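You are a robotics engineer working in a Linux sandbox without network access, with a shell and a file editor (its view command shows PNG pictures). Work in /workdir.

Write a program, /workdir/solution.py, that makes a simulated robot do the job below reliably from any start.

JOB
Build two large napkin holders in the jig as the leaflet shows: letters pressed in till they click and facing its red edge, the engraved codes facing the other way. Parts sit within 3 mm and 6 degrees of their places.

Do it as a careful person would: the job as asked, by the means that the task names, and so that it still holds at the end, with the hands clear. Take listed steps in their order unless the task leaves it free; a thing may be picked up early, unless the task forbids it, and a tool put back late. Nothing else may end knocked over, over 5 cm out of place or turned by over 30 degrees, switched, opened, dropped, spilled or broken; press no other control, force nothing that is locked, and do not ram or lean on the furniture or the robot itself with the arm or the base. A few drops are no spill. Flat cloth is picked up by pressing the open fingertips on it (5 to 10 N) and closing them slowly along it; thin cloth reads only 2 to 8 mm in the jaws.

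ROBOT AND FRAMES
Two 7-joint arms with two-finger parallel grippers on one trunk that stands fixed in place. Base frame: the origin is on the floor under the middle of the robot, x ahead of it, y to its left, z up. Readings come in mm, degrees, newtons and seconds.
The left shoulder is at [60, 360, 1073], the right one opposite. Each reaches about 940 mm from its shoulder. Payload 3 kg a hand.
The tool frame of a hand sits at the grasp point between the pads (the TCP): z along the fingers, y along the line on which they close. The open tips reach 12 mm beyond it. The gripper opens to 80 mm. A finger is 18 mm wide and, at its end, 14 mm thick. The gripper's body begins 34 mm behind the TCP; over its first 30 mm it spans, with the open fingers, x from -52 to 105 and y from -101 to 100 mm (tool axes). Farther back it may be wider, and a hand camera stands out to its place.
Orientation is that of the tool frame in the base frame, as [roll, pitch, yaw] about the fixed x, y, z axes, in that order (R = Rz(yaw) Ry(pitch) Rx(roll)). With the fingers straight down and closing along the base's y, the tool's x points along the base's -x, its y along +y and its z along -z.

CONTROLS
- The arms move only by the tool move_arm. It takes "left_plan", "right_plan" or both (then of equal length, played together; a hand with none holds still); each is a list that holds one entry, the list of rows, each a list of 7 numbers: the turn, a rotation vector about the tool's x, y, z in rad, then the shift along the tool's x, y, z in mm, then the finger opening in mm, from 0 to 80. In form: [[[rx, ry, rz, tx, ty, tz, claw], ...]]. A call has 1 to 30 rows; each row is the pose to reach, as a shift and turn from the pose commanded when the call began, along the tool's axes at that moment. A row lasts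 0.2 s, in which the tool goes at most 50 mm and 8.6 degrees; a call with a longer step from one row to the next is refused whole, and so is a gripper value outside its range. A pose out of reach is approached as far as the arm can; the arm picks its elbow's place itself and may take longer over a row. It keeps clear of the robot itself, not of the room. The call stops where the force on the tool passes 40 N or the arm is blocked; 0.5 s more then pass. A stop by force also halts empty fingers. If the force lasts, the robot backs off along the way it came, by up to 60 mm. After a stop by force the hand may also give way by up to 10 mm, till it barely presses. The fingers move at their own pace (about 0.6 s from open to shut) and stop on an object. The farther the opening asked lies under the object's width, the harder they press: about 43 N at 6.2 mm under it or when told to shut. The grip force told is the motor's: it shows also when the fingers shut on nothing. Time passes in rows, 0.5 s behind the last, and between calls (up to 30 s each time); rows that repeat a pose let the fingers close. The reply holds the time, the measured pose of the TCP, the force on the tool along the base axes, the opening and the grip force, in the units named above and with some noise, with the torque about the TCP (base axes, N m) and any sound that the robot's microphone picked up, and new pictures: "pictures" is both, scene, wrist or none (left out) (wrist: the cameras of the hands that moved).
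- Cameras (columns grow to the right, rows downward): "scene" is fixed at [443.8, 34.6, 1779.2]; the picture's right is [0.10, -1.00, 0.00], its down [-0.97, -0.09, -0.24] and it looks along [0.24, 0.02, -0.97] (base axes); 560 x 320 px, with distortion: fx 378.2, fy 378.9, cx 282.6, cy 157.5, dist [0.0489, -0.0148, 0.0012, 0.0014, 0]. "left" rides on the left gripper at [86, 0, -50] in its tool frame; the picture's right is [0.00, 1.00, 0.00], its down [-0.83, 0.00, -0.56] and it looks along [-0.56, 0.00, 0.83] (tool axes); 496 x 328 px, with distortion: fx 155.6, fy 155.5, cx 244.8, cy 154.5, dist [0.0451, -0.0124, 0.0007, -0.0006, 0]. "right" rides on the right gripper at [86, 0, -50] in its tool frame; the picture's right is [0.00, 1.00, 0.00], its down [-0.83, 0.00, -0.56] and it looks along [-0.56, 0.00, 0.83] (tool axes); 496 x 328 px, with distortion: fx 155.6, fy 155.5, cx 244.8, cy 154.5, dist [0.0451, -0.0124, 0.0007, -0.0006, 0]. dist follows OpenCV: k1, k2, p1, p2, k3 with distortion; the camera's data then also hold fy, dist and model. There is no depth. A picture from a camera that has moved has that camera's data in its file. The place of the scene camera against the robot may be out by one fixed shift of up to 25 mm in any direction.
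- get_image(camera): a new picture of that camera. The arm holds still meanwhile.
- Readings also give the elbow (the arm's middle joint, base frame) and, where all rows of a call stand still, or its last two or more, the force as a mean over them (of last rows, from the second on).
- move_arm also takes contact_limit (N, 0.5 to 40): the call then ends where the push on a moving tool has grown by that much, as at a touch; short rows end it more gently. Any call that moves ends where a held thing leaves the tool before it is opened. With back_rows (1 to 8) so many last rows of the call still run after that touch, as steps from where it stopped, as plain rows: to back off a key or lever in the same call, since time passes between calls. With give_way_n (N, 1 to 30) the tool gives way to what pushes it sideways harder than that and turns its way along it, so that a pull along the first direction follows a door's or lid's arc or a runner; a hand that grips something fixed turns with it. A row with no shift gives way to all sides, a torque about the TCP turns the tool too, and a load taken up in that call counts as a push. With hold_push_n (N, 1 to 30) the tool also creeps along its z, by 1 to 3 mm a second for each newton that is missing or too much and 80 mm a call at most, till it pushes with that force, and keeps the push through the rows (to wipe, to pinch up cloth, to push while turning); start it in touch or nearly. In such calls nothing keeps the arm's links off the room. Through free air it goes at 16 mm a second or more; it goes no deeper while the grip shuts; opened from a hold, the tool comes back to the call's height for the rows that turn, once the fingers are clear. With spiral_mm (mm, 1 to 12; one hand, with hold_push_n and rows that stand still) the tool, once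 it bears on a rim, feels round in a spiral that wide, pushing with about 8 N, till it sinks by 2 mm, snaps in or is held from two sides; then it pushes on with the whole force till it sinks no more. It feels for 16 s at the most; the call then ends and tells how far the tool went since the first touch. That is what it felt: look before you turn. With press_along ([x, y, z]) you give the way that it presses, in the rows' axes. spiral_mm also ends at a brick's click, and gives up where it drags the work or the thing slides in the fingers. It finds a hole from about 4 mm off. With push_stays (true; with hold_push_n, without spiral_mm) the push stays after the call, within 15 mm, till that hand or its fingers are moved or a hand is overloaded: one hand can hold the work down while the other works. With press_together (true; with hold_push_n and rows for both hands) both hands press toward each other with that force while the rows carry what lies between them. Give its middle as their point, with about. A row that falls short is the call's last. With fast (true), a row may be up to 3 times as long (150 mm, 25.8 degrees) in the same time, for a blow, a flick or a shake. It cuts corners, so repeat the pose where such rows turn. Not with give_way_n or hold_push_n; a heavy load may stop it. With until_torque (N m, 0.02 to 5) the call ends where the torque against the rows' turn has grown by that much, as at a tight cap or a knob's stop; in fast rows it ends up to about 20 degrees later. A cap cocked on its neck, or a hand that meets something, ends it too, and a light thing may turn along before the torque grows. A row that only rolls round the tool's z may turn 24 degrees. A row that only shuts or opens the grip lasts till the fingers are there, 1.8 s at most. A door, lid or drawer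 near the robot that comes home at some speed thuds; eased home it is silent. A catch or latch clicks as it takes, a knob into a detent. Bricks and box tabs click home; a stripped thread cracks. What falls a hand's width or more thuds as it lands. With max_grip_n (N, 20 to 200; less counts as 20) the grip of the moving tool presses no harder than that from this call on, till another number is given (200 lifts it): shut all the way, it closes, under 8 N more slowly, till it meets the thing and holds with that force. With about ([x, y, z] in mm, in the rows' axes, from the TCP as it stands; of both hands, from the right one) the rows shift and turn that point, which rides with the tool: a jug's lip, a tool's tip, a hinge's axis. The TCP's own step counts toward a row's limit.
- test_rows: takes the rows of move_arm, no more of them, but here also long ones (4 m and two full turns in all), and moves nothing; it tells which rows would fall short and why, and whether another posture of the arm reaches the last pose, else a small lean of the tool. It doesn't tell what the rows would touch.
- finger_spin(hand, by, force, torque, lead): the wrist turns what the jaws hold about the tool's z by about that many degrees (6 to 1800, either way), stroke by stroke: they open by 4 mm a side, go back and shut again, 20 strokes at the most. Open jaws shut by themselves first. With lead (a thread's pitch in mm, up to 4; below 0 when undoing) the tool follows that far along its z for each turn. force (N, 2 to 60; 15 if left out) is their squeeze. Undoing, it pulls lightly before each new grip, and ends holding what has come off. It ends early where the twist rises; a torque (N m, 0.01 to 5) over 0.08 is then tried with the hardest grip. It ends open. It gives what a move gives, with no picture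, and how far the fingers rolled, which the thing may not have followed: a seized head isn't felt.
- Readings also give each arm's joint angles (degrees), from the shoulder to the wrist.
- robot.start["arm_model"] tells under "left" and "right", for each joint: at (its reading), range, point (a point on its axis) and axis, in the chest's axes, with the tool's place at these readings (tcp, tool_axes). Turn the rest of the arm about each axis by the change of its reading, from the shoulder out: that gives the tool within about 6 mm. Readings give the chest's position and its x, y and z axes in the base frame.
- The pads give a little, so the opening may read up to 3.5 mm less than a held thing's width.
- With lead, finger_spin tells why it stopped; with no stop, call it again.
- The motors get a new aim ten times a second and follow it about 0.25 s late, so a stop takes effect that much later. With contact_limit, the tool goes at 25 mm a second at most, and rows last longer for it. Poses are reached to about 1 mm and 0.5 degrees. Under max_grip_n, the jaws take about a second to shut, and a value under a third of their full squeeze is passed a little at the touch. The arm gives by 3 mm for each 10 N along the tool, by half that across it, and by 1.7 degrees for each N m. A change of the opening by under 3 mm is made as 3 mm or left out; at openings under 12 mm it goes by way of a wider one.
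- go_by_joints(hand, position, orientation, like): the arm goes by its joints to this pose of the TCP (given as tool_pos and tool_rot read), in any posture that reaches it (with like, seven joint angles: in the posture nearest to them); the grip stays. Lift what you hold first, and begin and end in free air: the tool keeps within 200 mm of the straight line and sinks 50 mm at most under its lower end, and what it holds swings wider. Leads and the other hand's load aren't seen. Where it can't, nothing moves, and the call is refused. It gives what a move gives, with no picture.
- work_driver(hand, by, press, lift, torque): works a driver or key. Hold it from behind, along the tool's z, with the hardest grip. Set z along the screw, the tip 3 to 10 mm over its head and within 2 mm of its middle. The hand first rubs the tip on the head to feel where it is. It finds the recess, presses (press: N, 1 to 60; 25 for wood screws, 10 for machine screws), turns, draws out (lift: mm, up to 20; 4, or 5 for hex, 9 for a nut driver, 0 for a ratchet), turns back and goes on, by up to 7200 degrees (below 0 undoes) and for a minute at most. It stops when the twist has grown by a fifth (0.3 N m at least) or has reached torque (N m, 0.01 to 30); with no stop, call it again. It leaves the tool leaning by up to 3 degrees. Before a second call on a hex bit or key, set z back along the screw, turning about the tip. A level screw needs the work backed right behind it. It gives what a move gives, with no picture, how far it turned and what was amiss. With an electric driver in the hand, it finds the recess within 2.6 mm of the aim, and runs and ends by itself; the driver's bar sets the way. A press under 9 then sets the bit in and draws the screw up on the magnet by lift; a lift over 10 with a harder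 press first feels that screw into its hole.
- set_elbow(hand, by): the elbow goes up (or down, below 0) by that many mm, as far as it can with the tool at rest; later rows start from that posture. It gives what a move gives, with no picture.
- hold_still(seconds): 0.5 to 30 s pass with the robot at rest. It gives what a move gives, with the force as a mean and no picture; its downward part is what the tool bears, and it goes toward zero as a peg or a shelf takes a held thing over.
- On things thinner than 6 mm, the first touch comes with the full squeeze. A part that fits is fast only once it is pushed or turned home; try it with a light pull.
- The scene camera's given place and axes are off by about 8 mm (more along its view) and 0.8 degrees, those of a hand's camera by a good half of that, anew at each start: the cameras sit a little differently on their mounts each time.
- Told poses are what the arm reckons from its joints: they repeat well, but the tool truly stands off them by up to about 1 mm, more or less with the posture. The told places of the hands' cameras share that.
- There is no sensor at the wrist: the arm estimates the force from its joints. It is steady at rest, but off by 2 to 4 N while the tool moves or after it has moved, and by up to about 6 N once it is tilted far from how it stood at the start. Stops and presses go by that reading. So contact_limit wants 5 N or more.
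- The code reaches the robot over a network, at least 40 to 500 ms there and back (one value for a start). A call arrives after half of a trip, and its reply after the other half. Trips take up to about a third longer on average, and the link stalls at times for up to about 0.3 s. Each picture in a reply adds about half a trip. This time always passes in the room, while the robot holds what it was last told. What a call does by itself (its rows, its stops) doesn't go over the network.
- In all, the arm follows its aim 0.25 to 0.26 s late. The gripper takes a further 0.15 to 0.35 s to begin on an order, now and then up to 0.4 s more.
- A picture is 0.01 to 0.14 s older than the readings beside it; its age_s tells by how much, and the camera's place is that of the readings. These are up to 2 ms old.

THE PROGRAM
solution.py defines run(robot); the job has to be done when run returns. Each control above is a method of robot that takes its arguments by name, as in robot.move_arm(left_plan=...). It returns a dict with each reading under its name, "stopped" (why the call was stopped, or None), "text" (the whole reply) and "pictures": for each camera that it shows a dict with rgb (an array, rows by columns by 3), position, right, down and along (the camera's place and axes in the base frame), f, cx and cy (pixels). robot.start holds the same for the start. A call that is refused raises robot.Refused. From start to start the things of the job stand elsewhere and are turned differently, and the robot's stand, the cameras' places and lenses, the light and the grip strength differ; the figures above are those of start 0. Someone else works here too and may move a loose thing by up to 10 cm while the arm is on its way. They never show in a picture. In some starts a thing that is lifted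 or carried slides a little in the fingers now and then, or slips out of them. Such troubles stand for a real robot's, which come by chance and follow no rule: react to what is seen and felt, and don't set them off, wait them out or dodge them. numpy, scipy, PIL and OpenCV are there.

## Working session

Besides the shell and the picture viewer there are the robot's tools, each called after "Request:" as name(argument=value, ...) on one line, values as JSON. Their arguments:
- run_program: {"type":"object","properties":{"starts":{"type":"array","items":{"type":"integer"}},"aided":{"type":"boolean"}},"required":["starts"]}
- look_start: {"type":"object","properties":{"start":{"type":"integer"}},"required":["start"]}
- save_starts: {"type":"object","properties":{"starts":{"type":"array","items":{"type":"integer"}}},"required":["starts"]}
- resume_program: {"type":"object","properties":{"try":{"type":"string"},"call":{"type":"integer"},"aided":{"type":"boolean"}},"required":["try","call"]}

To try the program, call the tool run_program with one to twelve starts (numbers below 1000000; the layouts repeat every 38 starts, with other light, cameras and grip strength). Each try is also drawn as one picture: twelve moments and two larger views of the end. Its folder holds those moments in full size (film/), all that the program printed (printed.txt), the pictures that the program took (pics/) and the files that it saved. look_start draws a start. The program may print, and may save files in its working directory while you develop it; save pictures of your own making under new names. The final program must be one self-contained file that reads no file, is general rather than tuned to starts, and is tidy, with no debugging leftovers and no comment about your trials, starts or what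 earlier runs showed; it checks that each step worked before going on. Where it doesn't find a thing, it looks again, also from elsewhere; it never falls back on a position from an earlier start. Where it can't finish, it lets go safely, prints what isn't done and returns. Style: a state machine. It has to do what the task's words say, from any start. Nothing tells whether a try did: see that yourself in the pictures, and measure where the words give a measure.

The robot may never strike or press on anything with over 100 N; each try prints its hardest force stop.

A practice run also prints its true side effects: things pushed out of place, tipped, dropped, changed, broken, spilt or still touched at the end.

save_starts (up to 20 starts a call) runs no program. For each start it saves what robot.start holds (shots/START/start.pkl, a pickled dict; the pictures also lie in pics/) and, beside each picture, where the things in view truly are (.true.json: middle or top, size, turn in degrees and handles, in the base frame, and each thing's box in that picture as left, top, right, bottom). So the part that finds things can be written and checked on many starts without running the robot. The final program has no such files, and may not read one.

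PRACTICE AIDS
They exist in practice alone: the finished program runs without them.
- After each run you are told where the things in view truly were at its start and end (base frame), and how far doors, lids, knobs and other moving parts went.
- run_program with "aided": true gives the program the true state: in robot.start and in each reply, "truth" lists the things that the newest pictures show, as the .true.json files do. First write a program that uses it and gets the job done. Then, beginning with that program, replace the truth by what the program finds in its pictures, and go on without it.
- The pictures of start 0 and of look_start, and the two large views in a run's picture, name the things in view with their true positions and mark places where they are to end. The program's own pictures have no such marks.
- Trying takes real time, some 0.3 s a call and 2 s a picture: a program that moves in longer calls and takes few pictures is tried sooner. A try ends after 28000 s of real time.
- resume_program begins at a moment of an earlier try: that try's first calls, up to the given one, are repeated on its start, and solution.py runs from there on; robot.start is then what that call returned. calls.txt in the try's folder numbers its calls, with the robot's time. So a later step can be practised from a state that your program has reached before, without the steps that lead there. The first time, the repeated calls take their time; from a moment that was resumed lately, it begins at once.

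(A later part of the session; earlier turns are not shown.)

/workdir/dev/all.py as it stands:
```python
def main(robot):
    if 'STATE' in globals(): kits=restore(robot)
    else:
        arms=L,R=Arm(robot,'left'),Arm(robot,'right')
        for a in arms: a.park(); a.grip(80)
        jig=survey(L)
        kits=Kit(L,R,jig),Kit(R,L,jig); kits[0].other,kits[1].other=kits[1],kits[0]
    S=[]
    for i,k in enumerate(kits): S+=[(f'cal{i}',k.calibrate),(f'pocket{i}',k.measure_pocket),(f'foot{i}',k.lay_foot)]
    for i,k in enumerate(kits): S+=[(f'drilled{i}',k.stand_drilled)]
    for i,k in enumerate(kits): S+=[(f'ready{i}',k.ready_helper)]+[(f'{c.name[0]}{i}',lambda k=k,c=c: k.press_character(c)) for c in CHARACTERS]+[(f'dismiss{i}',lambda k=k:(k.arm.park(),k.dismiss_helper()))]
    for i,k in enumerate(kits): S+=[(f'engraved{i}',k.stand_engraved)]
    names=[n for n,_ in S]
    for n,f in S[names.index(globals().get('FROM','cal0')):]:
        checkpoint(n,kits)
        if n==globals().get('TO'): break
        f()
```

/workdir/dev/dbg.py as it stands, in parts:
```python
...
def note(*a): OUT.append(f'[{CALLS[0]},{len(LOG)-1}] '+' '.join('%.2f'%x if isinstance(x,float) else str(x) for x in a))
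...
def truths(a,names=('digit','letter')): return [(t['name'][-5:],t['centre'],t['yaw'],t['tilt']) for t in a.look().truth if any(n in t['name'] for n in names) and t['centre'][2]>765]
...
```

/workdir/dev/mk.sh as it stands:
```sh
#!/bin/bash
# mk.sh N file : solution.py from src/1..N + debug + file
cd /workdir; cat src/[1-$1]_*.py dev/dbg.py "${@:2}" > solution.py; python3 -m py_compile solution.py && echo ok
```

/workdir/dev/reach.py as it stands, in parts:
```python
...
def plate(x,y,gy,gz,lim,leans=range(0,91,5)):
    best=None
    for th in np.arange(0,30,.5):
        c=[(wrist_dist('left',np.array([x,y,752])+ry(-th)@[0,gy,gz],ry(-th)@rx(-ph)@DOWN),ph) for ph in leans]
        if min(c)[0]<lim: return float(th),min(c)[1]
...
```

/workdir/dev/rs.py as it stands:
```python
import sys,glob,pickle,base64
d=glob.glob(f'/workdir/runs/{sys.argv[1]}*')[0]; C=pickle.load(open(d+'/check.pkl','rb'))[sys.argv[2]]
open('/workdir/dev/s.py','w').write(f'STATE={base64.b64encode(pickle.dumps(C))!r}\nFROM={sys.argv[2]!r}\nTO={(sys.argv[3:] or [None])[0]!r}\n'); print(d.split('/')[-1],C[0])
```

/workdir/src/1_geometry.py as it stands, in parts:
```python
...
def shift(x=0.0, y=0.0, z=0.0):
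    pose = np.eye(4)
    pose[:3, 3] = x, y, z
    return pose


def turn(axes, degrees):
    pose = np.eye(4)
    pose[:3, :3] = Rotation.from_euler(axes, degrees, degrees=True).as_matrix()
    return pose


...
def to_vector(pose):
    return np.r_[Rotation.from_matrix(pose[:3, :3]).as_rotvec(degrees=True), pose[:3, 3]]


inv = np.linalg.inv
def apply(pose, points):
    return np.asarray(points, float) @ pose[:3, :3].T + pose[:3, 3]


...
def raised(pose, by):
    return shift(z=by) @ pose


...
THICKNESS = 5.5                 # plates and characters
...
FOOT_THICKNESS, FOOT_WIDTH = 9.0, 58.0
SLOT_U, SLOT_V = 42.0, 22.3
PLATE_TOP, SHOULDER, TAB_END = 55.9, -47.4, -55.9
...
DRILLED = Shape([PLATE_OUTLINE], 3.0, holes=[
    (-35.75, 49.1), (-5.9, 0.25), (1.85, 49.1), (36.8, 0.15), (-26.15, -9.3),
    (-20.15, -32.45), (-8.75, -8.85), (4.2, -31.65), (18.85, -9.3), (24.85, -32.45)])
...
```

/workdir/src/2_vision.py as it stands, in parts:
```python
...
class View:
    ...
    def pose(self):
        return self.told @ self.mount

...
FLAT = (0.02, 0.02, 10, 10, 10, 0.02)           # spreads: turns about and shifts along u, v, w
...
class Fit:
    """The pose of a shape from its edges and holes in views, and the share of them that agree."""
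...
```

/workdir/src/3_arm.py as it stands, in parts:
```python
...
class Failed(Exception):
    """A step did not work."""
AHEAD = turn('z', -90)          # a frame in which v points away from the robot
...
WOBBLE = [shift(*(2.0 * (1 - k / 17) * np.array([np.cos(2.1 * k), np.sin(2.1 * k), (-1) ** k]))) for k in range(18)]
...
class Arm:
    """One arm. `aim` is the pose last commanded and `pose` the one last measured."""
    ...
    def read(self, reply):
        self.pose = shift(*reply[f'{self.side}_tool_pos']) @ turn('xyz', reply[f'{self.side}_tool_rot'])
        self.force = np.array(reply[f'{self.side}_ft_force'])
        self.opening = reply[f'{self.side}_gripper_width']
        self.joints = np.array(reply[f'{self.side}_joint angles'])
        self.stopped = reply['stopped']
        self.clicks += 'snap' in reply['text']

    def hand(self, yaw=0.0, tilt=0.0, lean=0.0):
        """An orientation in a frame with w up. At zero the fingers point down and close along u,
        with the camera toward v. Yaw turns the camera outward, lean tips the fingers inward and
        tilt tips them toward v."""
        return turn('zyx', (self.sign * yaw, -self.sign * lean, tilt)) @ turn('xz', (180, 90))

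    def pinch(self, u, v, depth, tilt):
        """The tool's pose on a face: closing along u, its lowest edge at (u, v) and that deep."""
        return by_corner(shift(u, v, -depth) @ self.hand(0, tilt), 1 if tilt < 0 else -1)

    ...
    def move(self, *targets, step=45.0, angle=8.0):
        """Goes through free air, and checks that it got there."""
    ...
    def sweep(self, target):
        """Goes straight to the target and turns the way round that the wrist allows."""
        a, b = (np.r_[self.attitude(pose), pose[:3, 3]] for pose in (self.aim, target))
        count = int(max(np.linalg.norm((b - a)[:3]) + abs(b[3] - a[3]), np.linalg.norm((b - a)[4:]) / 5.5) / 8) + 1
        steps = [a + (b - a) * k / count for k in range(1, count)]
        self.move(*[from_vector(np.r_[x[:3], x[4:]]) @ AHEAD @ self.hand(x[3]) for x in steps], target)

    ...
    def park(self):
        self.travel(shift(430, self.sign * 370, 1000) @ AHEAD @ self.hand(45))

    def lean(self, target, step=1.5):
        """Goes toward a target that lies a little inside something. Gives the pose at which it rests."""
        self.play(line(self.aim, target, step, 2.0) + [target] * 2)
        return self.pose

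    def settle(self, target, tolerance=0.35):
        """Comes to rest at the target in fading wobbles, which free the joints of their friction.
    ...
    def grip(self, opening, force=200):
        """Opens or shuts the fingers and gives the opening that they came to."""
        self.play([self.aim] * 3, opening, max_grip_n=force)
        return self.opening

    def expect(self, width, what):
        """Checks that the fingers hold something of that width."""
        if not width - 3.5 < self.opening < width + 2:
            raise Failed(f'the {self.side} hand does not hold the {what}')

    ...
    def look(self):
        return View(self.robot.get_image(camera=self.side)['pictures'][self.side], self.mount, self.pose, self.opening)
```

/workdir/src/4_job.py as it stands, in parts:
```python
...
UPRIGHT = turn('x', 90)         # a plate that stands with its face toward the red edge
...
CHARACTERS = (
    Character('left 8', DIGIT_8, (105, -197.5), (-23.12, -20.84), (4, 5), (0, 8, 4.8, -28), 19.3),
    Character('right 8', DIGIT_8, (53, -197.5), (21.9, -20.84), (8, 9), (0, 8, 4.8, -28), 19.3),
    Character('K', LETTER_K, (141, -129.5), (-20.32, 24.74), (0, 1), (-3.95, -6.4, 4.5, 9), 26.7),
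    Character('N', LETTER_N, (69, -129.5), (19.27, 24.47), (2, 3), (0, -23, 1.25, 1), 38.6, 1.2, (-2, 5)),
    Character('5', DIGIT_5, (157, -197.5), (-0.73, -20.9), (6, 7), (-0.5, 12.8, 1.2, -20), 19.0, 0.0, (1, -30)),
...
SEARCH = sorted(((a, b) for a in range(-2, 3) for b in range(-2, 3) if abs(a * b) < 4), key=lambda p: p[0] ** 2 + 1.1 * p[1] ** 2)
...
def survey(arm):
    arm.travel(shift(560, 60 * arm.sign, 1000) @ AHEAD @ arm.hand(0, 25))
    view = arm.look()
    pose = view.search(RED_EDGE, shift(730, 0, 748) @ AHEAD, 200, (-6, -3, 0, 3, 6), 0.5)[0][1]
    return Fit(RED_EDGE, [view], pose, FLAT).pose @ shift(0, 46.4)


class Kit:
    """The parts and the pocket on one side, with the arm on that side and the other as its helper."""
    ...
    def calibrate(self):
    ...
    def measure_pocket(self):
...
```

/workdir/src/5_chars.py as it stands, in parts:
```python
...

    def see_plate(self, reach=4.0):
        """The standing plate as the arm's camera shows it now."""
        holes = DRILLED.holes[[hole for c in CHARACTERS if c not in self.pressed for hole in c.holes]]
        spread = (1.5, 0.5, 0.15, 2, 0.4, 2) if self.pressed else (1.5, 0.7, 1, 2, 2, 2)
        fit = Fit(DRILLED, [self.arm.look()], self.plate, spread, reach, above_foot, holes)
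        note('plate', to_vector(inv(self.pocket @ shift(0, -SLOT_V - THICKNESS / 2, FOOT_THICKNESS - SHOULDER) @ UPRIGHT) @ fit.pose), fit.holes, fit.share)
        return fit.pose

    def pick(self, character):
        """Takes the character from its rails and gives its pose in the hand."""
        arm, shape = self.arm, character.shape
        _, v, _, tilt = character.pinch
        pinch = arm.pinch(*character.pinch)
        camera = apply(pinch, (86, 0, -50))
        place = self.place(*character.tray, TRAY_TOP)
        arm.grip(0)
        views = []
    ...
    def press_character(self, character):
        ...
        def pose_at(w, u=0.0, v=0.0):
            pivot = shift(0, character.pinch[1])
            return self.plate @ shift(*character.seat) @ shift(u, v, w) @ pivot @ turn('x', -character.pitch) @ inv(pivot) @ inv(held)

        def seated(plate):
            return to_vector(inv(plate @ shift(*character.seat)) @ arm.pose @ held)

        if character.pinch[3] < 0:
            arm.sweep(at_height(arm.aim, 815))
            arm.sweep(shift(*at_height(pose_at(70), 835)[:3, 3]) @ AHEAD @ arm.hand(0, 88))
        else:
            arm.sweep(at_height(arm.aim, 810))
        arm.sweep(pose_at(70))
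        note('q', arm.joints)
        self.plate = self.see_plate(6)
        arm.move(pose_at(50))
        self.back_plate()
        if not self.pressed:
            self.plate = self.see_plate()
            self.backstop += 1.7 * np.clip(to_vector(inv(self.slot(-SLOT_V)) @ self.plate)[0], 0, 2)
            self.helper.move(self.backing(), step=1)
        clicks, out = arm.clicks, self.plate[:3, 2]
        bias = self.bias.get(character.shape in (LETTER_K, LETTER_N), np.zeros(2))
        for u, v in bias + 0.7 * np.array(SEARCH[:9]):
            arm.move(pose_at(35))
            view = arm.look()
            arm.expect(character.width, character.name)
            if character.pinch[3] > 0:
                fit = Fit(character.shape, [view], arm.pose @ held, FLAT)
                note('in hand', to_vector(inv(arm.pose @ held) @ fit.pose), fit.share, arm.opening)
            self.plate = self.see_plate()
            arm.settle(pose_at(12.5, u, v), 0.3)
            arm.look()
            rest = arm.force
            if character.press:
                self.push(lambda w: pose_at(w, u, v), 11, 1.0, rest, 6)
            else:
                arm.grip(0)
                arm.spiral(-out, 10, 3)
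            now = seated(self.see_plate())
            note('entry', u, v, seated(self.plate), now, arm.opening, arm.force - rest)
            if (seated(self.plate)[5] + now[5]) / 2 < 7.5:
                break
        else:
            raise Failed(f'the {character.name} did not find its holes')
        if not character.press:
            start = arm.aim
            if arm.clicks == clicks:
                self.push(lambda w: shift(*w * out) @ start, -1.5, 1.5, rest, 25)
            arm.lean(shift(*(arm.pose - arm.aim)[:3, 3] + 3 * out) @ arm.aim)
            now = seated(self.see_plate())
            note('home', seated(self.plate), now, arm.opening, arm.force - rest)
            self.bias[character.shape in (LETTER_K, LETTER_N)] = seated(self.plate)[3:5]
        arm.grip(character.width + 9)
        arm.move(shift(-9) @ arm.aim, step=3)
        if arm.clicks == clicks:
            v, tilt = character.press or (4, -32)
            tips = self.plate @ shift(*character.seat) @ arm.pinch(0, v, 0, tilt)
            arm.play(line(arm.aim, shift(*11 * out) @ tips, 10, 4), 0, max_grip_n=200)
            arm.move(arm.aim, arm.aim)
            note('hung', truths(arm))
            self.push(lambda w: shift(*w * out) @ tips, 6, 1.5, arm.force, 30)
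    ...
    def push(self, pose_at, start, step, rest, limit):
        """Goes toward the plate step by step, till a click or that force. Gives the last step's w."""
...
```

```bash
cd /workdir; python3 - <<'E'
p='src/5_chars.py'; s=open(p).read()
old=s[s.index("    def see_plate(self"):s.index("    def pick(self")]
new='''    def see_plate(self, pushed=False):
        """The standing plate as the arm's camera shows it now."""
        views, guess = [self.arm.look()], self.plate
        holes = DRILLED.holes[[hole for c in CHARACTERS if c not in self.pressed for hole in c.holes]]
        if pushed:
            guess = Fit(DRILLED, views, guess @ shift(0, 0, -1), (1, 0.02, 0.02, 0.02, 0.02, 1.5), 10, above_foot, holes[:0]).pose
            fit = Fit(DRILLED, views, guess, (0.5, 0.5, 0.1, 1, 0.3, 0.5), 2.5, above_foot, holes)
        else:
            spread = (1.5, 0.5, 0.15, 2, 0.4, 2) if self.pressed else (1.5, 0.7, 1, 2, 2, 2)
            fit = Fit(DRILLED, views, guess, spread, 6, above_foot, holes)
        note('plate', to_vector(inv(self.pocket @ shift(0, -SLOT_V - THICKNESS / 2, FOOT_THICKNESS - SHOULDER) @ UPRIGHT) @ fit.pose), fit.holes, fit.share)
        return fit.pose

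'''
s=s.replace(old,new)
s=s.replace("self.plate = self.see_plate(6)","self.plate = self.see_plate()")
old=s[s.index("        clicks, out = arm.clicks, self.plate[:3, 2]"):s.index("        arm.grip(character.width + 9)")]
new='''        clicks, out = arm.clicks, self.plate[:3, 2]
        if not character.press:
            arm.grip(0)
        for u, v in 1.2 * np.array(SEARCH[:9]):
            arm.move(pose_at(14, u, v), pose_at(30), step=8)
            view = arm.look()
            arm.expect(character.width, character.name)
            if character.pinch[3] > 0:
                fit = Fit(character.shape, [view], arm.pose @ held, FLAT)
                note('in hand', to_vector(inv(arm.pose @ held) @ fit.pose), fit.share, arm.opening)
            self.plate = self.see_plate()
            arm.settle(pose_at(12.5, u, v), 0.3)
            note('before', truths(arm))
            rest = arm.force
            arm.lean(pose_at(9, u, v), 1)
            w = self.push(lambda w: pose_at(w, u, v), 8, 1.0, rest, 5)
            now = seated(self.see_plate(True))
            note('entry', u, v, seated(self.plate), now, arm.opening, arm.force - rest)
            if now[5] < 8.9:
                break
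        else:
            raise Failed(f'the {character.name} did not find its holes')
        if arm.clicks == clicks:
            self.push(lambda w: pose_at(w, u, v), w - 1, 1.0, rest, 11 if character.press else 25)
        now = seated(self.see_plate(True))
        note('home', seated(self.plate), now, arm.opening, arm.force - rest)
        arm.lean(pose_at(now[5] - 0.5, u, v))
'''
s=s.replace(old,new); open(p,'w').write(s)
E
python3 dev/rs.py 045_start20 ready0 engraved0; dev/mk.sh 5 dev/s.py dev/all.py
```

```text
045_start20 232
ok
```

Request:
resume_program(try="045_start20", call=232, aided=true)

```text
start 20: the program ran to its end; ended at 558 s after 88 calls; force stops 0; side effects: none; picture: runs/048_start20/film.png
truly, at the start (base frame, mm): large slotted foot middle [605.0, 270.0, 758.0], turned -90.0 degrees; large engraved plate middle [695.0, 270.0, 804.0], turned -90.0 degrees; large drilled plate middle [828.0, 270.0, 797.0], turned -90.0 degrees; large slotted foot middle [605.0, -360.0, 758.0], turned -90.0 degrees; large engraved plate middle [695.0, -360.0, 804.0], turned -90.0 degrees; large drilled plate middle [828.0, -360.0, 797.0], turned -90.0 degrees; large letter k middle [676.0, 96.0, 755.0], turned -90.0 degrees; large letter n middle [676.0, 24.0, 755.0], turned -90.0 degrees; large digit eight middle [608.0, 60.0, 755.0], turned -90.0 degrees; large digit five middle [608.0, 112.0, 755.0], turned -90.0 degrees; large digit eight middle [608.0, 8.0, 755.0], turned -90.0 degrees; large letter k middle [676.0, -186.0, 755.0], turned -90.0 degrees; large letter n middle [676.0, -114.0, 755.0], turned -90.0 degrees; large digit eight middle [608.0, -98.0, 755.0], turned -90.0 degrees; large digit five middle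 [608.0, -202.0, 755.0], turned -90.0 degrees; large digit eight middle [608.0, -150.0, 755.0], turned -90.0 degrees
truly, at the end (base frame, mm): large slotted foot middle [805.0, 50.0, 753.0], turned -90.0 degrees; large engraved plate middle [695.0, 270.0, 804.0], turned -90.0 degrees; large drilled plate middle [782.0, -140.0, 805.0], turned -90.0 degrees; large slotted foot middle [805.0, -140.0, 753.0], turned -90.0 degrees; large engraved plate middle [695.0, -360.0, 804.0], turned -90.0 degrees; large drilled plate middle [783.0, 50.0, 805.0], turned -90.0 degrees; large letter k middle [676.0, 96.0, 755.0], turned -90.0 degrees; large letter n middle [676.0, 24.0, 755.0], turned -90.0 degrees; large digit eight middle [780.0, 73.0, 785.0], turned -90.0 degrees; large digit five middle [608.0, 112.0, 755.0], turned -90.0 degrees; large digit eight middle [624.0, -63.0, 745.0], turned 61.0 degrees; large letter k middle [676.0, -186.0, 755.0], turned -90.0 degrees; large letter n middle [676.0, -114.0, 755.0], turned -90.0 degrees; large digit eight middle [608.0, -98.0, 755.0], turned -90.0 degrees; large digit five middle [608.0, -202.0, 755.0], turned -90.0 degrees; large digit eight middle [608.0, -150.0, 755.0], turned -90.0 degrees
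[320,15]   ! move_arm stopped in row 4 (left hand): the held thing left the tool; the commanded pose is now the measured one
[320,15] MOVE FAILED target [ 701.19   26.9   835.   -180.    -88.     -0.  ] at [ 634.4   11.4  819.2 -179.9    1.    -0.2] q [  12.5   43.3   21.2   96.6  -20.1   44.8 -137.2]
[320,15] FAILED the left arm did not get to its pose (stopped in row 4 (left hand): the held thing left the tool; the commanded pose is now the measured one)
```

```bash
cd /workdir; cat > dev/n.sh <<'E'
#!/bin/bash
# n.sh RUN [exclude regex] [include regex]
for d in /workdir/runs/$1*; do echo "## $(basename $d)"; grep -vE "^\S+ (${2:-XXX})" $d/notes.txt | grep -E "${3:-.}" | sed -E 's/^\[[0-9]+,([-0-9]+)\]/\1/; s/\[ +/[/g; s/ +\]/]/g; s/\.0([],])/\1/g; s/,//g; s/'"'"'//g' | tr -s ' ' | cut -c1-${W:-200}; done
E
chmod +x dev/n.sh; dev/n.sh 048 'plate|q '
```

```text
## 048_start20
-1 == ready0
-1 == l0
1 left 8 [0.52 0.11 0.38 0.15 -0.04 0.05] 0.93 0.76
1 touch 0.16 [-3.2 -1.2 7.]
1 settle [-0.4 0.5 -0.1] [-0. -0. 0.2] [0.2 -0.8 -0.5] [0.4 0.6 -0.7] [0.4 0.2 -0.2] [-0. 0.1 -0.3]
1 grip [0.2 0.09 -0.03 0.16 0.14 0.28] 18.00
6 before [(eight [774 72 784] -89 90)]
6 push 5 8 w 7.00 
7 entry 0.00 0.00 [-0.61 -0.26 -0.04 0.26 0.74 10.09] [0.08 -0.05 0.04 0.16 0.48 10.44] 17.80 [-7.9 1.8 3.3]
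10 before [(eight [774 73 784] -89 90)]
10 push 2 4 6 w 6.00 
11 entry -1.20 0.00 [-0.5 -0.19 0.04 -0.71 0.3 7.73] [-0.19 -0.08 0.02 -0.38 0.49 8.36] 17.80 [-5.5 -0.9 2.]
11 push 8 10 11 14 14 16 18 19 22 25 w -4.00 
12 home [-1. -0.1 -0.01 -0.24 0.32 4.87] [0.69 0.06 -0.06 -0.22 0.02 6.] 18.00 [-25.3 4. 7.5]
13 end [(eight [780 73 785] -90 90)]
13 == r0
15 right 8 [0.42 -0.07 0.07 0.14 -0.01 0.09] 0.92 0.84
15 touch 0.28 [-4.4 0.7 7.6]
15 grip [-0. -0.09 0.1 -0.1 -0. -0.2] 18.00
15 ! move_arm stopped in row 4 (left hand): the held thing left the tool; the commanded pose is now the measured one
15 MOVE FAILED target [701.19 26.9 835. -180. -88. -0.] at [634.4 11.4 819.2 -179.9 1. -0.2] q [12.5 43.3 21.2 96.6 -20.1 44.8 -137.2]
15 FAILED the left arm did not get to its pose (stopped in row 4 (left hand): the held thing left the tool; the commanded pose is now the measured one)
```

```bash
cd /workdir; ls runs | tail -32 | tr '\n' ' '; for r in 040 041 042; do d=$(ls -d runs/$r* | head -1); echo "#### $d"; diff <(sed -n '/^# ---- debug/,$p' $d/solution.py | sed -n '49,200p' | cut -c1-220) /dev/null | head -40; done
```

```text
038_start36 039_start0 039_start11 039_start36 039_start5 040_start1 040_start11 040_start17 040_start2 040_start36 040_start5 041_start11 041_start12 041_start17 041_start20 041_start27 041_start36 041_start5 041_start7 042_start17 042_start5 043_start17 043_start27 043_start36 044_start17 045_start17 045_start20 045_start27 045_start36 046_start20 047_start20 048_start20 #### runs/040_start1
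1,25d0
<     return np.r_[apply(inv(a.pose),t['centre']),t['yaw'],t['tilt'],a.opening]
< def main(robot):
<     arms=L,R=Arm(robot,'left'),Arm(robot,'right')
<     for a in arms: a.park(); a.grip(80)
<     jig=survey(L)
<     k=Kit(L,R,jig); a=L; a.look()
<     T=robot.last['truth']
<     for name,c,force,tilt in (('letter n',CHARACTERS[3],200,0),('letter k',CHARACTERS[2],20,0),('digit eight',CHARACTERS[0],20,0),('letter n',CHARACTERS[3],20,40),('digit five',CHARACTERS[4],200,0)):
<         p=k.place(*c.tray,12); t=min([t for t in T if name in t['name']],key=lambda t:np.linalg.norm(np.array(t['centre'])-p[:3,3]))
<         place=shift(*t['centre'][:2],760.2)@AHEAD
<         g=place@a.pinch(0,-9,10,0)
<         try:
<             a.grip(c.width+12); a.travel(raised(g,15),850); a.settle(g,0.5); a.grip(0,force); x0=inhand(a,name); t0=robot.t
<             note(name,force,'gripped t',t0,x0)
<             def check(tag):
<                 nonlocal x0
<                 x=inhand(a,name)
<                 if np.linalg.norm((x-x0)[:3])>1.7 or abs(x[5]-x0[5])>0.5: note('  slid',tag,'t',robot.t-t0,x-x0); x0=x
<             a.move(raised(g,15)); check('lift15')
<             a.move(raised(g,60)); check('lift60')
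<             for j in range(10):
<                 a.move(shift((0,60)[j%2],(0,0,100,100)[j%4],(90,90,90,170,170)[j%5])@g@turn('y',-tilt)); check(f'move{j}')
<             a.move(raised(g,30)); a.move(raised(g,x0[2]-7),step=10); a.grip(c.width+12); a.move(raised(g,30)); note('  back after',robot.t-t0)
<         except Failed as e:
<             OUT.pop(); note('  LOST',a.opening,robot.t-t0,a.pose[:3,3],inhand(a,name))
#### runs/041_start11
1,28d0
< def inhand(a):
<     t=near(a.look(),a.pose[:3,3])
<     return np.r_[apply(inv(a.pose),t['centre']),t['yaw'],t['tilt'],a.opening] if t else np.zeros(6)
< def main(robot):
<     arms=L,R=Arm(robot,'left'),Arm(robot,'right')
<     for a in arms: a.park(); a.grip(80)
<     jig=survey(L); c=CHARACTERS[3]; start={(t['name'],*t['centre']) for t in robot.last['truth']}
<     for a,b in ((L,R),(R,L)):
<         k=Kit(a,b,jig); p=k.place(*c.tray,12); a.travel(raised(p,120)@a.hand(0))
<         t=near(a.look(),p[:3,3]); place=shift(*t['centre'][:2],760.2)@AHEAD@turn('z',t['yaw']+90)
<         g=place@a.pinch(0,-9,10,0); total=0
<         try:
<           for cyc in range(4):
<             a.grip(c.width+12); a.travel(raised(g,15),0); a.settle(g,0.5); a.grip(0,(200,20)[cyc%2]); x0=inhand(a); xs=x0; t0=robot.t; tag='lift'
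<             def check(name):
<                 nonlocal x0
<                 x=inhand(a)
<                 if np.linalg.norm((x-x0)[:3])>1.9: note(a.side,cyc,'slid',name,'t %.0f'%(robot.t-t0),(x-x0)[:3].round(1),'tilt',x[4],'yaw',x[3],x[5]); x0=x
<             up=raised(g,90); tilted=raised(g,130)@shift(40)@turn('y',35)
<             for tag,poses,step in [('lift15',[raised(g,15)],45),('lift90',[up],45),('x-',[shift(-80)@up],45),('x+',[up],45),('still',None,0),('in',[shift(0,-a.sign*100)@up],45),('out',[up],45),
<                               ('wobble',[up@w for w in WOBBLE]*2,45),('slow',[shift(-60)@up,up],3),('tilt',[tilted],45),('tin',[shift(0,-a.sign*100)@tilted],45),('tout',[tilted],45),('untilt',[up],45),('down',[raised(g,2
<                 if poses: a.move(*poses,step=step)
<                 else: a.read(robot.hold_still(seconds=7))
<                 check(tag)
<             a.move(g@shift(*-(x0-xs)[:3]*(1,0,1))@shift(0,0,-0.5),step=10); a.grip(c.width+12); a.move(raised(g,30)); total+=robot.t-t0
<         except Failed as e:
<             OUT.pop(); note(a.side,cyc,'LOST',tag,'t %.0f'%(robot.t-t0),a.opening,inhand(a))
<         note(a.side,'held for %.0f'%total); a.park()
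#### runs/042_start17
1,11d0
<     for a in arms: a.park(); a.grip(80)
<     jig=survey(L)
<     for a,b in ((L,R),(R,L)):
<         k=Kit(a,b,jig); k.foot=raised(k.pocket,9); plate=k.slot(-SLOT_V); a.grip(20)
<         for c in (CHARACTERS[0],CHARACTERS[1],CHARACTERS[2],CHARACTERS[3]):
<             p=a.pinch(*c.pinch); A=k.place(*c.tray,TRAY_TOP+40)@p; B=plate@shift(*c.seat,40)@p
<             try:
<                 a.travel(A,880); note(a.side,c.name,'pick',a.joints.round(),robot.last[a.side+'_elbow']); t=robot.t
<                 a.sweep(at_height(B,max(B[2,3],840))); note('    at plate',a.joints.round(),robot.last[a.side+'_elbow'],robot.t-t)
<             except Failed as e: OUT.pop(); note('    failed',a.joints.round(),robot.last[a.side+'_elbow'],desc(a.pose))
<         a.park()
```

```bash
cd /workdir; dev/n.sh 041 | grep -v '^\S* !' | cut -c1-130; dev/n.sh 040 | grep -E "##|slid|LOST" | cut -c1-140; dev/n.sh 039 | grep -E "##|slid|LOST" | cut -c1-140
```

```text
## 041_start11
56 left 3 slid slow t 41 [-3.7 0.1 0.1] tilt 1.00 yaw -90.00 37.40
61 left held for 230
88 right 1 slid tilt t 44 [-4.2 -0.6 0.1] tilt 35.00 yaw -90.00 37.40
122 right held for 230
## 041_start12
29 left 1 slid tout t 42 [-3.1 -0.3 0.9] tilt 35.00 yaw -90.00 37.60
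61 left held for 200
116 right 3 LOST wobble t 19 13.90 [-12.5 -29.06 102. -121. 18. 13.9]
116 right held for 148
## 041_start17
61 left held for 184
122 right held for 183
## 041_start20
61 left held for 209
122 right held for 211
## 041_start27
61 left held for 192
122 right held for 192
## 041_start36
61 left held for 211
122 right held for 211
## 041_start5
61 left held for 195
122 right held for 194
## 041_start7
61 left held for 210
122 right held for 208
## 040_start1
16 LOST 27.20 1.50 [625.5 145.9 763.1] [-0.63 2.89 7.09 -87. 0. 27.2]
18 LOST 20.00 1.20 [557.8 110. 762.7] [0.22 -0.01 6.7 -90. 0. 20.]
23 LOST 37.70 5.70 [661.9 73.7 852.5] [-0.1 -0.25 5.96 -91. 39. 37.7]
24 LOST 37.10 19.60 [559.3 161.2 765.9] [-1.33 -0.86 10.89 -90. 0. 37.1]
## 040_start11
10 slid move5 t 15.80 [-2.6 -0.9 -0. 0. 0. 0.]
16 LOST 27.70 1.70 [675.6 45.8 762.5] [-2.68 3.79 7.48 -87. 0. 27.7]
17 LOST 30.80 6.20 [676.3 47.5 864.3] [-68.49 37.31 109.25 -90. 0. 30.8]
21 LOST 37.80 6.10 [675. -25.6 840.7] [-2.58 -0.58 6.36 -91. 25. 37.8]
22 LOST 37.10 22.70 [609.3 61. 766.2] [-1.4 -1.1 11.18 -89. 0. 37.1]
## 040_start17
16 LOST 27.20 1.20 [725.5 196.6 762.2] [-0.63 3.6 6.19 -87. 0. 27.2]
18 LOST 19.20 1.20 [655.9 160.5 767.3] [2.19 0.48 10.28 -89. 1. 19.2]
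22 LOST 37.70 3.80 [724.9 123.8 841.7] [0.59 0.78 7.28 -90. 28. 37.7]
23 LOST 37.20 17.90 [659.4 211.8 766.1] [-3.48 -0.19 11.08 -90. 0. 37.2]
## 040_start2
16 LOST 27.80 2.20 [625.8 96. 762.4] [-2.86 4.01 7.37 -88. 0. 27.8]
17 LOST 30.90 7.40 [625.6 96.9 865.2] [-67.66 36.78 110.2 -90. 0. 30.9]
22 LOST 37.60 9.60 [642.1 24.2 851.5] [0.39 0.23 6.85 -89. 40. 37.6]
23 LOST 37.20 26.30 [559. 111.3 766.7] [-1.08 0.24 11.69 -90. 1. 37.2]
## 040_start36
16 LOST 27.60 1.50 [576.1 95.6 762.2] [-3.14 3.57 7.2 -87. 0. 27.6]
17 LOST 31.20 5.50 [575.8 96. 864.6] [-68.05 35.69 109.54 -90. 0. 31.2]
32 LOST 25.40 1.50 [508.2 112.9 761.9] [-0.17 0.91 6.9 -90. 0. 25.4]
## 040_start5
8 slid move3 t 8.40 [-4.6 0.51 -0.2 0. 1. -0.1]
16 LOST 27.20 1.40 [575.7 245.4 764.3] [-1.8 3.37 9.29 -86. 0. 27.2]
18 slid lift15 t 1.70 [1.3 0.05 2.6 -1. 1. -1.2]
44 LOST 25.60 1.30 [508. 263.3 761.9] [0.03 1.29 6.9 -90. 0. 25.6]
## 039_start0
## 039_start11
## 039_start36
## 039_start5
```

```bash
cd /workdir; cat > dev/x2.py <<'E'
from dataclasses import replace
def inhand(a):
    T=[t for t in a.look().truth if np.linalg.norm(np.array(t['centre'])-a.pose[:3,3])<40]
    t=min(T,key=lambda t:np.linalg.norm(np.array(t['centre'])-a.pose[:3,3]))
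    return '(%.1f %.1f | %d %d | %.1f)'%(*apply(inv(a.pose),t['centre'])[[0,2]],t['yaw']+90,t['tilt'],a.opening)
_grip=Arm.grip
MODE=[None]
def grip(self,opening,force=200):
    if force==20: return _grip(self,*MODE[0])
    return _grip(self,opening,force)
Arm.grip=grip
VARS=[((0,8,4.8,-28),(0,20)),((0,7,5.3,-28),(0,200)),((0,7,5.3,-28),(18.0,200)),((0,9.5,5.3,-28),(0,20)),((0,7,5.3,-28),(0,20)),((0,8,5.3,-28),(17,200))]
def main(robot):
    arms=L,R=Arm(robot,'left'),Arm(robot,'right')
    for a in arms: a.park(); a.grip(80)
    jig=survey(L); n=0
    for k in Kit(L,R,jig),Kit(R,L,jig):
        k.calibrate(); k.measure_pocket(); a=k.arm
        for c in CHARACTERS[:2]:
            for cyc in range(3):
                pinch,MODE[0]=VARS[(n+2*(k.out>0))%6]; n+=1; log=[]
                try:
                    m=len(OUT); k.pick(replace(c,pinch=pinch)); del OUT[m:]; up=a.aim; t0=robot.t; log.append('F%.0f'%robot.gf[a.side]); log.append(inhand(a))
                    for j in range(3):
                        a.sweep(raised(up,30)); a.sweep(shift(40,0,40)@up@turn('y',-60)); a.move(*[a.aim@w for w in WOBBLE]); a.sweep(up); log.append(inhand(a))
                    log.append('%.0fs'%(robot.t-t0))
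                    a.settle(raised(up,-25),0.5); a.move(raised(up,-29.7),step=2); a.grip(c.width+11); a.move(up)
                    note('H',pinch,MODE[0],*log)
                except (Failed,ValueError) as e:
                    note('H',pinch,MODE[0],*log,'LOST',str(e)[:60],a.opening); a.aim=a.pose; a.move(raised(a.aim,30)); n+=2-cyc; break
        a.park()
E
dev/mk.sh 5 dev/x2.py
```

```text
ok
```

Request:
run_program(starts=[20,27,7], aided=true)

```text
start 20: the program ran to its end; ended at 256 s after 147 calls; force stops 0; side effects: nh sign02 on the floor; nh sign12 is still touched; picture: runs/049_start20/film.png
truly, at the start (base frame, mm): large slotted foot middle [605.0, 270.0, 758.0], turned -90.0 degrees; large engraved plate middle [695.0, 270.0, 804.0], turned -90.0 degrees; large drilled plate middle [828.0, 270.0, 797.0], turned -90.0 degrees; large slotted foot middle [605.0, -360.0, 758.0], turned -90.0 degrees; large engraved plate middle [695.0, -360.0, 804.0], turned -90.0 degrees; large drilled plate middle [828.0, -360.0, 797.0], turned -90.0 degrees; large letter k middle [676.0, 96.0, 755.0], turned -90.0 degrees; large letter n middle [676.0, 24.0, 755.0], turned -90.0 degrees; large digit eight middle [608.0, 60.0, 755.0], turned -90.0 degrees; large digit five middle [608.0, 112.0, 755.0], turned -90.0 degrees; large digit eight middle [608.0, 8.0, 755.0], turned -90.0 degrees; large letter k middle [676.0, -186.0, 755.0], turned -90.0 degrees; large letter n middle [676.0, -114.0, 755.0], turned -90.0 degrees; large digit eight middle [608.0, -98.0, 755.0], turned -90.0 degrees; large digit five middle [608.0, -202.0, 755.0], turned -90.0 degrees; large digit eight middle [608.0, -150.0, 755.0], turned -90.0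 degrees
truly, at the end (base frame, mm): large slotted foot middle [605.0, 270.0, 758.0], turned -90.0 degrees; large engraved plate middle [695.0, 270.0, 804.0], turned -90.0 degrees; large drilled plate middle [828.0, 270.0, 797.0], turned -90.0 degrees; large slotted foot middle [605.0, -360.0, 758.0], turned -90.0 degrees; large engraved plate middle [695.0, -360.0, 804.0], turned -90.0 degrees; large drilled plate middle [828.0, -360.0, 797.0], turned -90.0 degrees; large letter k middle [676.0, 96.0, 755.0], turned -90.0 degrees; large letter n middle [676.0, 24.0, 755.0], turned -90.0 degrees; large digit eight middle [1151.0, -280.0, 5.0], turned -127.0 degrees; large digit five middle [608.0, 112.0, 755.0], turned -90.0 degrees; large digit eight middle [608.0, 8.0, 755.0], turned -90.0 degrees; large letter k middle [676.0, -186.0, 755.0], turned -90.0 degrees; large letter n middle [676.0, -114.0, 755.0], turned -90.0 degrees; large digit eight middle [434.0, -374.0, 985.0], turned -135.0 degrees; large digit five middle [608.0, -202.0, 755.0], turned -90.0 degrees; large digit eight middle [545.0, -91.0, 745.0], turned -113.0 degrees
ALL DONE

start 27: the program ran to its end; ended at 252 s after 157 calls; force stops 0; side effects: nh sign12 is still touched; picture: runs/049_start27/film.png
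truly, at the start (base frame, mm): large slotted foot middle [555.0, 320.0, 758.0], turned -90.0 degrees; large engraved plate middle [645.0, 320.0, 804.0], turned -90.0 degrees; large drilled plate middle [778.0, 320.0, 797.0], turned -90.0 degrees; large slotted foot middle [555.0, -310.0, 758.0], turned -90.0 degrees; large engraved plate middle [645.0, -310.0, 804.0], turned -90.0 degrees; large drilled plate middle [777.0, -310.0, 797.0], turned -90.0 degrees; large letter k middle [626.0, 146.0, 755.0], turned -90.0 degrees; large letter n middle [626.0, 74.0, 755.0], turned -90.0 degrees; large digit eight middle [558.0, 110.0, 755.0], turned -90.0 degrees; large digit five middle [558.0, 162.0, 755.0], turned -90.0 degrees; large digit eight middle [558.0, 58.0, 755.0], turned -90.0 degrees; large letter k middle [626.0, -136.0, 755.0], turned -90.0 degrees; large letter n middle [626.0, -64.0, 755.0], turned -90.0 degrees; large digit eight middle [558.0, -48.0, 755.0], turned -90.0 degrees; large digit five middle [558.0, -152.0, 755.0], turned -90.0 degrees; large digit eight middle [558.0, -100.0, 755.0], turned -90.0 degrees
truly, at the end (base frame, mm): large slotted foot middle [555.0, 320.0, 758.0], turned -90.0 degrees; large engraved plate middle [645.0, 320.0, 804.0], turned -90.0 degrees; large drilled plate middle [778.0, 320.0, 797.0], turned -90.0 degrees; large slotted foot middle [555.0, -310.0, 758.0], turned -90.0 degrees; large engraved plate middle [645.0, -310.0, 804.0], turned -90.0 degrees; large drilled plate middle [777.0, -310.0, 797.0], turned -90.0 degrees; large letter k middle [626.0, 146.0, 755.0], turned -90.0 degrees; large letter n middle [626.0, 74.0, 755.0], turned -90.0 degrees; large digit eight middle [538.0, 72.0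, 748.0], turned -63.0 degrees; large digit five middle [558.0, 162.0, 755.0], turned -90.0 degrees; large digit eight middle [559.0, 58.0, 755.0], turned -90.0 degrees; large letter k middle [626.0, -136.0, 755.0], turned -90.0 degrees; large letter n middle [626.0, -64.0, 755.0], turned -90.0 degrees; large digit eight middle [433.0, -372.0, 984.0], turned -134.0 degrees; large digit five middle [558.0, -152.0, 755.0], turned -90.0 degrees; large digit eight middle [507.0, -59.0, 745.0], turned 1.0 degrees
ALL DONE

start 7: the program ran to its end; ended at 283 s after 163 calls; force stops 0; side effects: nh sign04 is still touched; nh sign12 is still touched; picture: runs/049_start7/film.png
truly, at the start (base frame, mm): large slotted foot middle [555.0, 420.0, 758.0], turned -90.0 degrees; large engraved plate middle [645.0, 420.0, 804.0], turned -90.0 degrees; large drilled plate middle [778.0, 420.0, 797.0], turned -90.0 degrees; large slotted foot middle [555.0, -210.0, 758.0], turned -90.0 degrees; large engraved plate middle [645.0, -210.0, 804.0], turned -90.0 degrees; large drilled plate middle [777.0, -210.0, 797.0], turned -90.0 degrees; large letter k middle [626.0, 246.0, 755.0], turned -90.0 degrees; large letter n middle [626.0, 174.0, 755.0], turned -90.0 degrees; large digit eight middle [558.0, 210.0, 755.0], turned -90.0 degrees; large digit five middle [558.0, 262.0, 755.0], turned -90.0 degrees; large digit eight middle [558.0, 158.0, 755.0], turned -90.0 degrees; large letter k middle [626.0, -36.0, 755.0], turned -90.0 degrees; large letter n middle [626.0, 36.0, 755.0], turned -90.0 degrees; large digit eight middle [558.0, 52.0, 755.0], turned -90.0 degrees; large digit five middle [558.0, -52.0, 755.0], turned -90.0 degrees; large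 digit eight middle [558.0, 0.0, 755.0], turned -90.0 degrees
truly, at the end (base frame, mm): large slotted foot middle [555.0, 420.0, 758.0], turned -90.0 degrees; large engraved plate middle [645.0, 420.0, 804.0], turned -90.0 degrees; large drilled plate middle [778.0, 420.0, 797.0], turned -90.0 degrees; large slotted foot middle [555.0, -210.0, 758.0], turned -90.0 degrees; large engraved plate middle [645.0, -210.0, 804.0], turned -90.0 degrees; large drilled plate middle [777.0, -210.0, 797.0], turned -90.0 degrees; large letter k middle [626.0, 246.0, 755.0], turned -90.0 degrees; large letter n middle [626.0, 174.0, 755.0], turned -90.0 degrees; large digit eight middle [637.0, 110.0, 745.0], turned -11.0 degrees; large digit five middle [558.0, 262.0, 755.0], turned -90.0 degrees; large digit eight middle [431.0, 371.0, 985.0], turned -46.0 degrees; large letter k middle [626.0, -36.0, 755.0], turned -90.0 degrees; large letter n middle [626.0, 36.0, 755.0], turned -90.0 degrees; large digit eight middle [435.0, -374.0, 983.0], turned -141.0 degrees; large digit five middle [558.0, -52.0, 755.0], turned -90.0 degrees; large digit eight middle [500.0, 17.0, 745.0], turned -27.0 degrees
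ALL DONE
```

```bash
cd /workdir; dev/n.sh 049 XXX '\] H'
```

```text
## 049_start20
16 H (0 8 4.8 -28) (0 20) F18 (0.3 16.4 | 1 1 | 17.8) LOST the left arm did not get to its pose (out of reach) 17.80
16 H (0 9.5 5.3 -28) (0 20) LOST the left arm did not get to its pose (stopped in row 4 (left 0.00
32 H (0 7 5.3 -28) (18 200) F22 (3.4 13.9 | 0 1 | 18.0) LOST the right arm did not get to its pose (out of reach) 18.00
35 H (0 8 5.3 -28) (17 200) F19 (5.2 15.3 | 0 0 | 18.0) LOST the right arm did not get to its pose (out of reach) 17.80
## 049_start27
16 H (0 8 4.8 -28) (0 20) F18 (2.2 15.2 | 0 1 | 17.9) LOST the left arm did not get to its pose (out of reach) 16.80
18 H (0 9.5 5.3 -28) (0 20) LOST the left hand does not hold the right 8 0.00
34 H (0 7 5.3 -28) (18 200) F34 (2.9 15.7 | 0 0 | 17.9) LOST the right arm did not get to its pose (out of reach) 17.90
37 H (0 8 5.3 -28) (17 200) F18 (4.7 17.3 | 1 1 | 17.9) LOST the right arm did not get to its pose (out of reach) 17.90
## 049_start7
16 H (0 8 4.8 -28) (0 20) F18 (2.0 16.1 | 0 0 | 17.8) LOST the left arm did not get to its pose (out of reach) 17.80
19 H (0 9.5 5.3 -28) (0 20) F17 (0.6 15.6 | -1 3 | 18.1) LOST the left arm did not get to its pose (out of reach) 18.10
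35 H (0 7 5.3 -28) (18 200) F30 (2.7 14.7 | 0 5 | 18.1) LOST the right arm did not get to its pose (out of reach) 18.10
38 H (0 8 5.3 -28) (17 200) F17 (5.1 16.0 | -6 3 | 17.8) LOST the right arm did not get to its pose (out of reach) 17.80
```

```bash
cd /workdir; python3 - <<'E'
s=open('dev/x2.py').read()
s=s.replace("a.sweep(shift(40,0,40)@up@turn('y',-60))","a.sweep(shift(*up[:3,3]+(40,0,40))@AHEAD@a.hand(0,40))")
open('dev/x2.py','w').write(s)
E
dev/mk.sh 5 dev/x2.py
```

```text
ok
```

Request:
run_program(starts=[20,27], aided=true)

```text
start 20: the program ran to its end; ended at 591 s after 305 calls; force stops 0; side effects: none; picture: runs/050_start20/film.png
truly, at the start (base frame, mm): large slotted foot middle [605.0, 270.0, 758.0], turned -90.0 degrees; large engraved plate middle [695.0, 270.0, 804.0], turned -90.0 degrees; large drilled plate middle [828.0, 270.0, 797.0], turned -90.0 degrees; large slotted foot middle [605.0, -360.0, 758.0], turned -90.0 degrees; large engraved plate middle [695.0, -360.0, 804.0], turned -90.0 degrees; large drilled plate middle [828.0, -360.0, 797.0], turned -90.0 degrees; large letter k middle [676.0, 96.0, 755.0], turned -90.0 degrees; large letter n middle [676.0, 24.0, 755.0], turned -90.0 degrees; large digit eight middle [608.0, 60.0, 755.0], turned -90.0 degrees; large digit five middle [608.0, 112.0, 755.0], turned -90.0 degrees; large digit eight middle [608.0, 8.0, 755.0], turned -90.0 degrees; large letter k middle [676.0, -186.0, 755.0], turned -90.0 degrees; large letter n middle [676.0, -114.0, 755.0], turned -90.0 degrees; large digit eight middle [608.0, -98.0, 755.0], turned -90.0 degrees; large digit five middle [608.0, -202.0, 755.0], turned -90.0 degrees; large digit eight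 middle [608.0, -150.0, 755.0], turned -90.0 degrees
truly, at the end (base frame, mm): large slotted foot middle [605.0, 270.0, 758.0], turned -90.0 degrees; large engraved plate middle [695.0, 270.0, 804.0], turned -90.0 degrees; large drilled plate middle [828.0, 270.0, 797.0], turned -90.0 degrees; large slotted foot middle [605.0, -360.0, 758.0], turned -90.0 degrees; large engraved plate middle [695.0, -360.0, 804.0], turned -90.0 degrees; large drilled plate middle [828.0, -360.0, 797.0], turned -90.0 degrees; large letter k middle [676.0, 96.0, 755.0], turned -90.0 degrees; large letter n middle [677.0, 24.0, 755.0], turned -89.0 degrees; large digit eight middle [614.0, 54.0, 757.0], turned -90.0 degrees; large digit five middle [608.0, 112.0, 755.0], turned -90.0 degrees; large digit eight middle [632.0, 4.0, 760.0], turned 159.0 degrees; large letter k middle [676.0, -186.0, 755.0], turned -90.0 degrees; large letter n middle [676.0, -114.0, 755.0], turned -90.0 degrees; large digit eight middle [611.0, -133.0, 759.0], turned -24.0 degrees; large digit five middle [608.0, -202.0, 755.0], turned -90.0 degrees; large digit eight middle [610.0, -150.0, 755.0], turned -89.0 degrees
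ALL DONE

start 27: the program ran to its end; ended at 834 s after 431 calls; force stops 0; side effects: nh sign02 on the floor; picture: runs/050_start27/film.png
truly, at the start (base frame, mm): large slotted foot middle [555.0, 320.0, 758.0], turned -90.0 degrees; large engraved plate middle [645.0, 320.0, 804.0], turned -90.0 degrees; large drilled plate middle [778.0, 320.0, 797.0], turned -90.0 degrees; large slotted foot middle [555.0, -310.0, 758.0], turned -90.0 degrees; large engraved plate middle [645.0, -310.0, 804.0], turned -90.0 degrees; large drilled plate middle [777.0, -310.0, 797.0], turned -90.0 degrees; large letter k middle [626.0, 146.0, 755.0], turned -90.0 degrees; large letter n middle [626.0, 74.0, 755.0], turned -90.0 degrees; large digit eight middle [558.0, 110.0, 755.0], turned -90.0 degrees; large digit five middle [558.0, 162.0, 755.0], turned -90.0 degrees; large digit eight middle [558.0, 58.0, 755.0], turned -90.0 degrees; large letter k middle [626.0, -136.0, 755.0], turned -90.0 degrees; large letter n middle [626.0, -64.0, 755.0], turned -90.0 degrees; large digit eight middle [558.0, -48.0, 755.0], turned -90.0 degrees; large digit five middle [558.0, -152.0, 755.0], turned -90.0 degrees; large digit eight middle [558.0, -100.0, 755.0], turned -90.0 degrees
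truly, at the end (base frame, mm): large slotted foot middle [555.0, 320.0, 758.0], turned -90.0 degrees; large engraved plate middle [645.0, 320.0, 804.0], turned -90.0 degrees; large drilled plate middle [778.0, 320.0, 797.0], turned -90.0 degrees; large slotted foot middle [555.0, -310.0, 758.0], turned -90.0 degrees; large engraved plate middle [645.0, -310.0, 804.0], turned -90.0 degrees; large drilled plate middle [777.0, -310.0, 797.0], turned -90.0 degrees; large letter k middle [626.0, 146.0, 755.0], turned -90.0 degrees; large letter n middle [626.0, 74.0, 755.0], turned -90.0 degrees; large digit five middle [558.0, 163.0, 755.0], turned -90.0 degrees; large digit eight middle [852.0, -123.0, 745.0], turned -89.0 degrees; large letter k middle [626.0, -136.0, 755.0], turned -90.0 degrees; large letter n middle [626.0, -64.0, 755.0], turned -91.0 degrees; large digit eight middle [560.0, -47.0, 755.0], turned -89.0 degrees; large digit five middle [558.0, -152.0, 755.0], turned -90.0 degrees; large digit eight middle [560.0, -99.0, 755.0], turned -89.0 degrees
ALL DONE
```

```bash
cd /workdir; dev/n.sh 050 XXX '\] H'
```

```text
## 050_start20
19 H (0 8 4.8 -28) (0 20) F18 (0.6 15.6 | 1 1 | 17.8) (0.7 17.0 | 1 1 | 17.8) (1.7 16.6 | 1 1 | 17.8) (1.9 17.7 | 20 4 | 17.0) 35s LOST the left arm did not get to its pose (stopped in row 8 (left 0.0
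25 H (0 9.5 5.3 -28) (0 20) F20 (0.6 15.8 | 0 0 | 17.8) (0.9 16.2 | 0 0 | 17.8) (1.2 16.5 | 0 0 | 17.8) (2.1 16.2 | 0 0 | 17.8) 35s
28 H (0 7 5.3 -28) (0 20) F19 (2.2 15.5 | 0 0 | 18.0) LOST the left arm did not get to its pose (stopped in row 2 (left 10.10
47 H (0 7 5.3 -28) (18 200) F22 (3.2 14.8 | 0 0 | 18.0) (4.2 15.2 | 0 1 | 18.0) (4.8 15.1 | 0 1 | 18.0) (4.6 15.2 | 0 1 | 18.0) 34s
53 H (0 9.5 5.3 -28) (0 20) F19 (1.0 15.3 | 0 0 | 17.8) (1.5 16.1 | 0 0 | 17.8) (2.5 15.8 | 0 0 | 17.8) (2.9 16.4 | 0 1 | 17.8) 35s
59 H (0 7 5.3 -28) (0 20) F18 (4.1 14.2 | 1 1 | 18.0) (4.7 15.4 | 1 2 | 18.0) (4.9 15.3 | 1 3 | 18.0) (5.9 15.0 | 1 4 | 18.0) 37s
63 H (0 8 5.3 -28) (17 200) F19 (3.0 14.6 | 0 0 | 18.0) (3.5 15.3 | 0 1 | 18.0) LOST the right arm did not get to its pose (stopped in row 10 (ri 10.30
## 050_start27
16 H (0 8 4.8 -28) (0 20) F18 (2.4 15.1 | 0 1 | 17.9) LOST the left arm did not get to its pose (stopped in row 9 (left 12.90
22 H (0 9.5 5.3 -28) (0 20) F18 (0.7 15.4 | 1 1 | 17.9) (0.1 15.6 | 0 1 | 17.9) (0.8 15.9 | 0 1 | 17.9) (0.8 16.3 | 1 1 | 17.9) 32s
28 H (0 7 5.3 -28) (0 20) F17 (3.1 15.2 | 0 1 | 17.9) (4.1 15.5 | 0 1 | 17.9) (4.5 15.5 | 0 2 | 17.9) (4.6 15.5 | 0 2 | 17.9) 33s
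32 H (0 8 5.3 -28) (17 200) F18 (2.8 14.7 | 0 1 | 17.9) (2.3 14.8 | 0 1 | 17.9) LOST the left arm did not get to its pose (stopped in row 9 (left 17.20
51 H (0 7 5.3 -28) (18 200) F33 (2.2 15.1 | 1 3 | 17.9) (3.2 15.7 | 1 4 | 17.9) (3.6 16.0 | 1 4 | 17.6) (4.4 15.9 | 1 4 | 17.6) 34s
57 H (0 9.5 5.3 -28) (0 20) F18 (-0.4 16.7 | 0 2 | 17.9) (0.4 17.4 | -1 2 | 17.9) (0.9 17.1 | -1 2 | 17.9) (1.7 17.0 | -1 2 | 17.9) 34s
63 H (0 7 5.3 -28) (0 20) F17 (3.1 15.1 | 1 2 | 17.9) (3.6 15.0 | 1 3 | 17.9) (3.6 15.3 | 1 3 | 17.9) (4.0 16.2 | 1 3 | 17.9) 33s
69 H (0 8 5.3 -28) (17 200) F18 (1.6 15.8 | 1 3 | 17.9) (1.9 15.6 | 1 3 | 17.9) (2.2 16.0 | 1 3 | 17.9) (2.9 15.5 | 1 2 | 17.9) 33s
75 H (0 8 4.8 -28) (0 20) F17 (0.9 16.3 | 1 0 | 17.9) (1.7 17.2 | 1 0 | 17.9) (2.2 16.9 | 1 0 | 17.9) (2.6 17.0 | 1 1 | 17.9) 32s
81 H (0 7 5.3 -28) (0 200) F36 (1.4 15.2 | 1 2 | 17.6) (2.2 15.8 | 1 2 | 17.6) (2.5 16.4 | 1 2 | 17.6) (3.1 17.0 | 1 2 | 17.6) 33s
```

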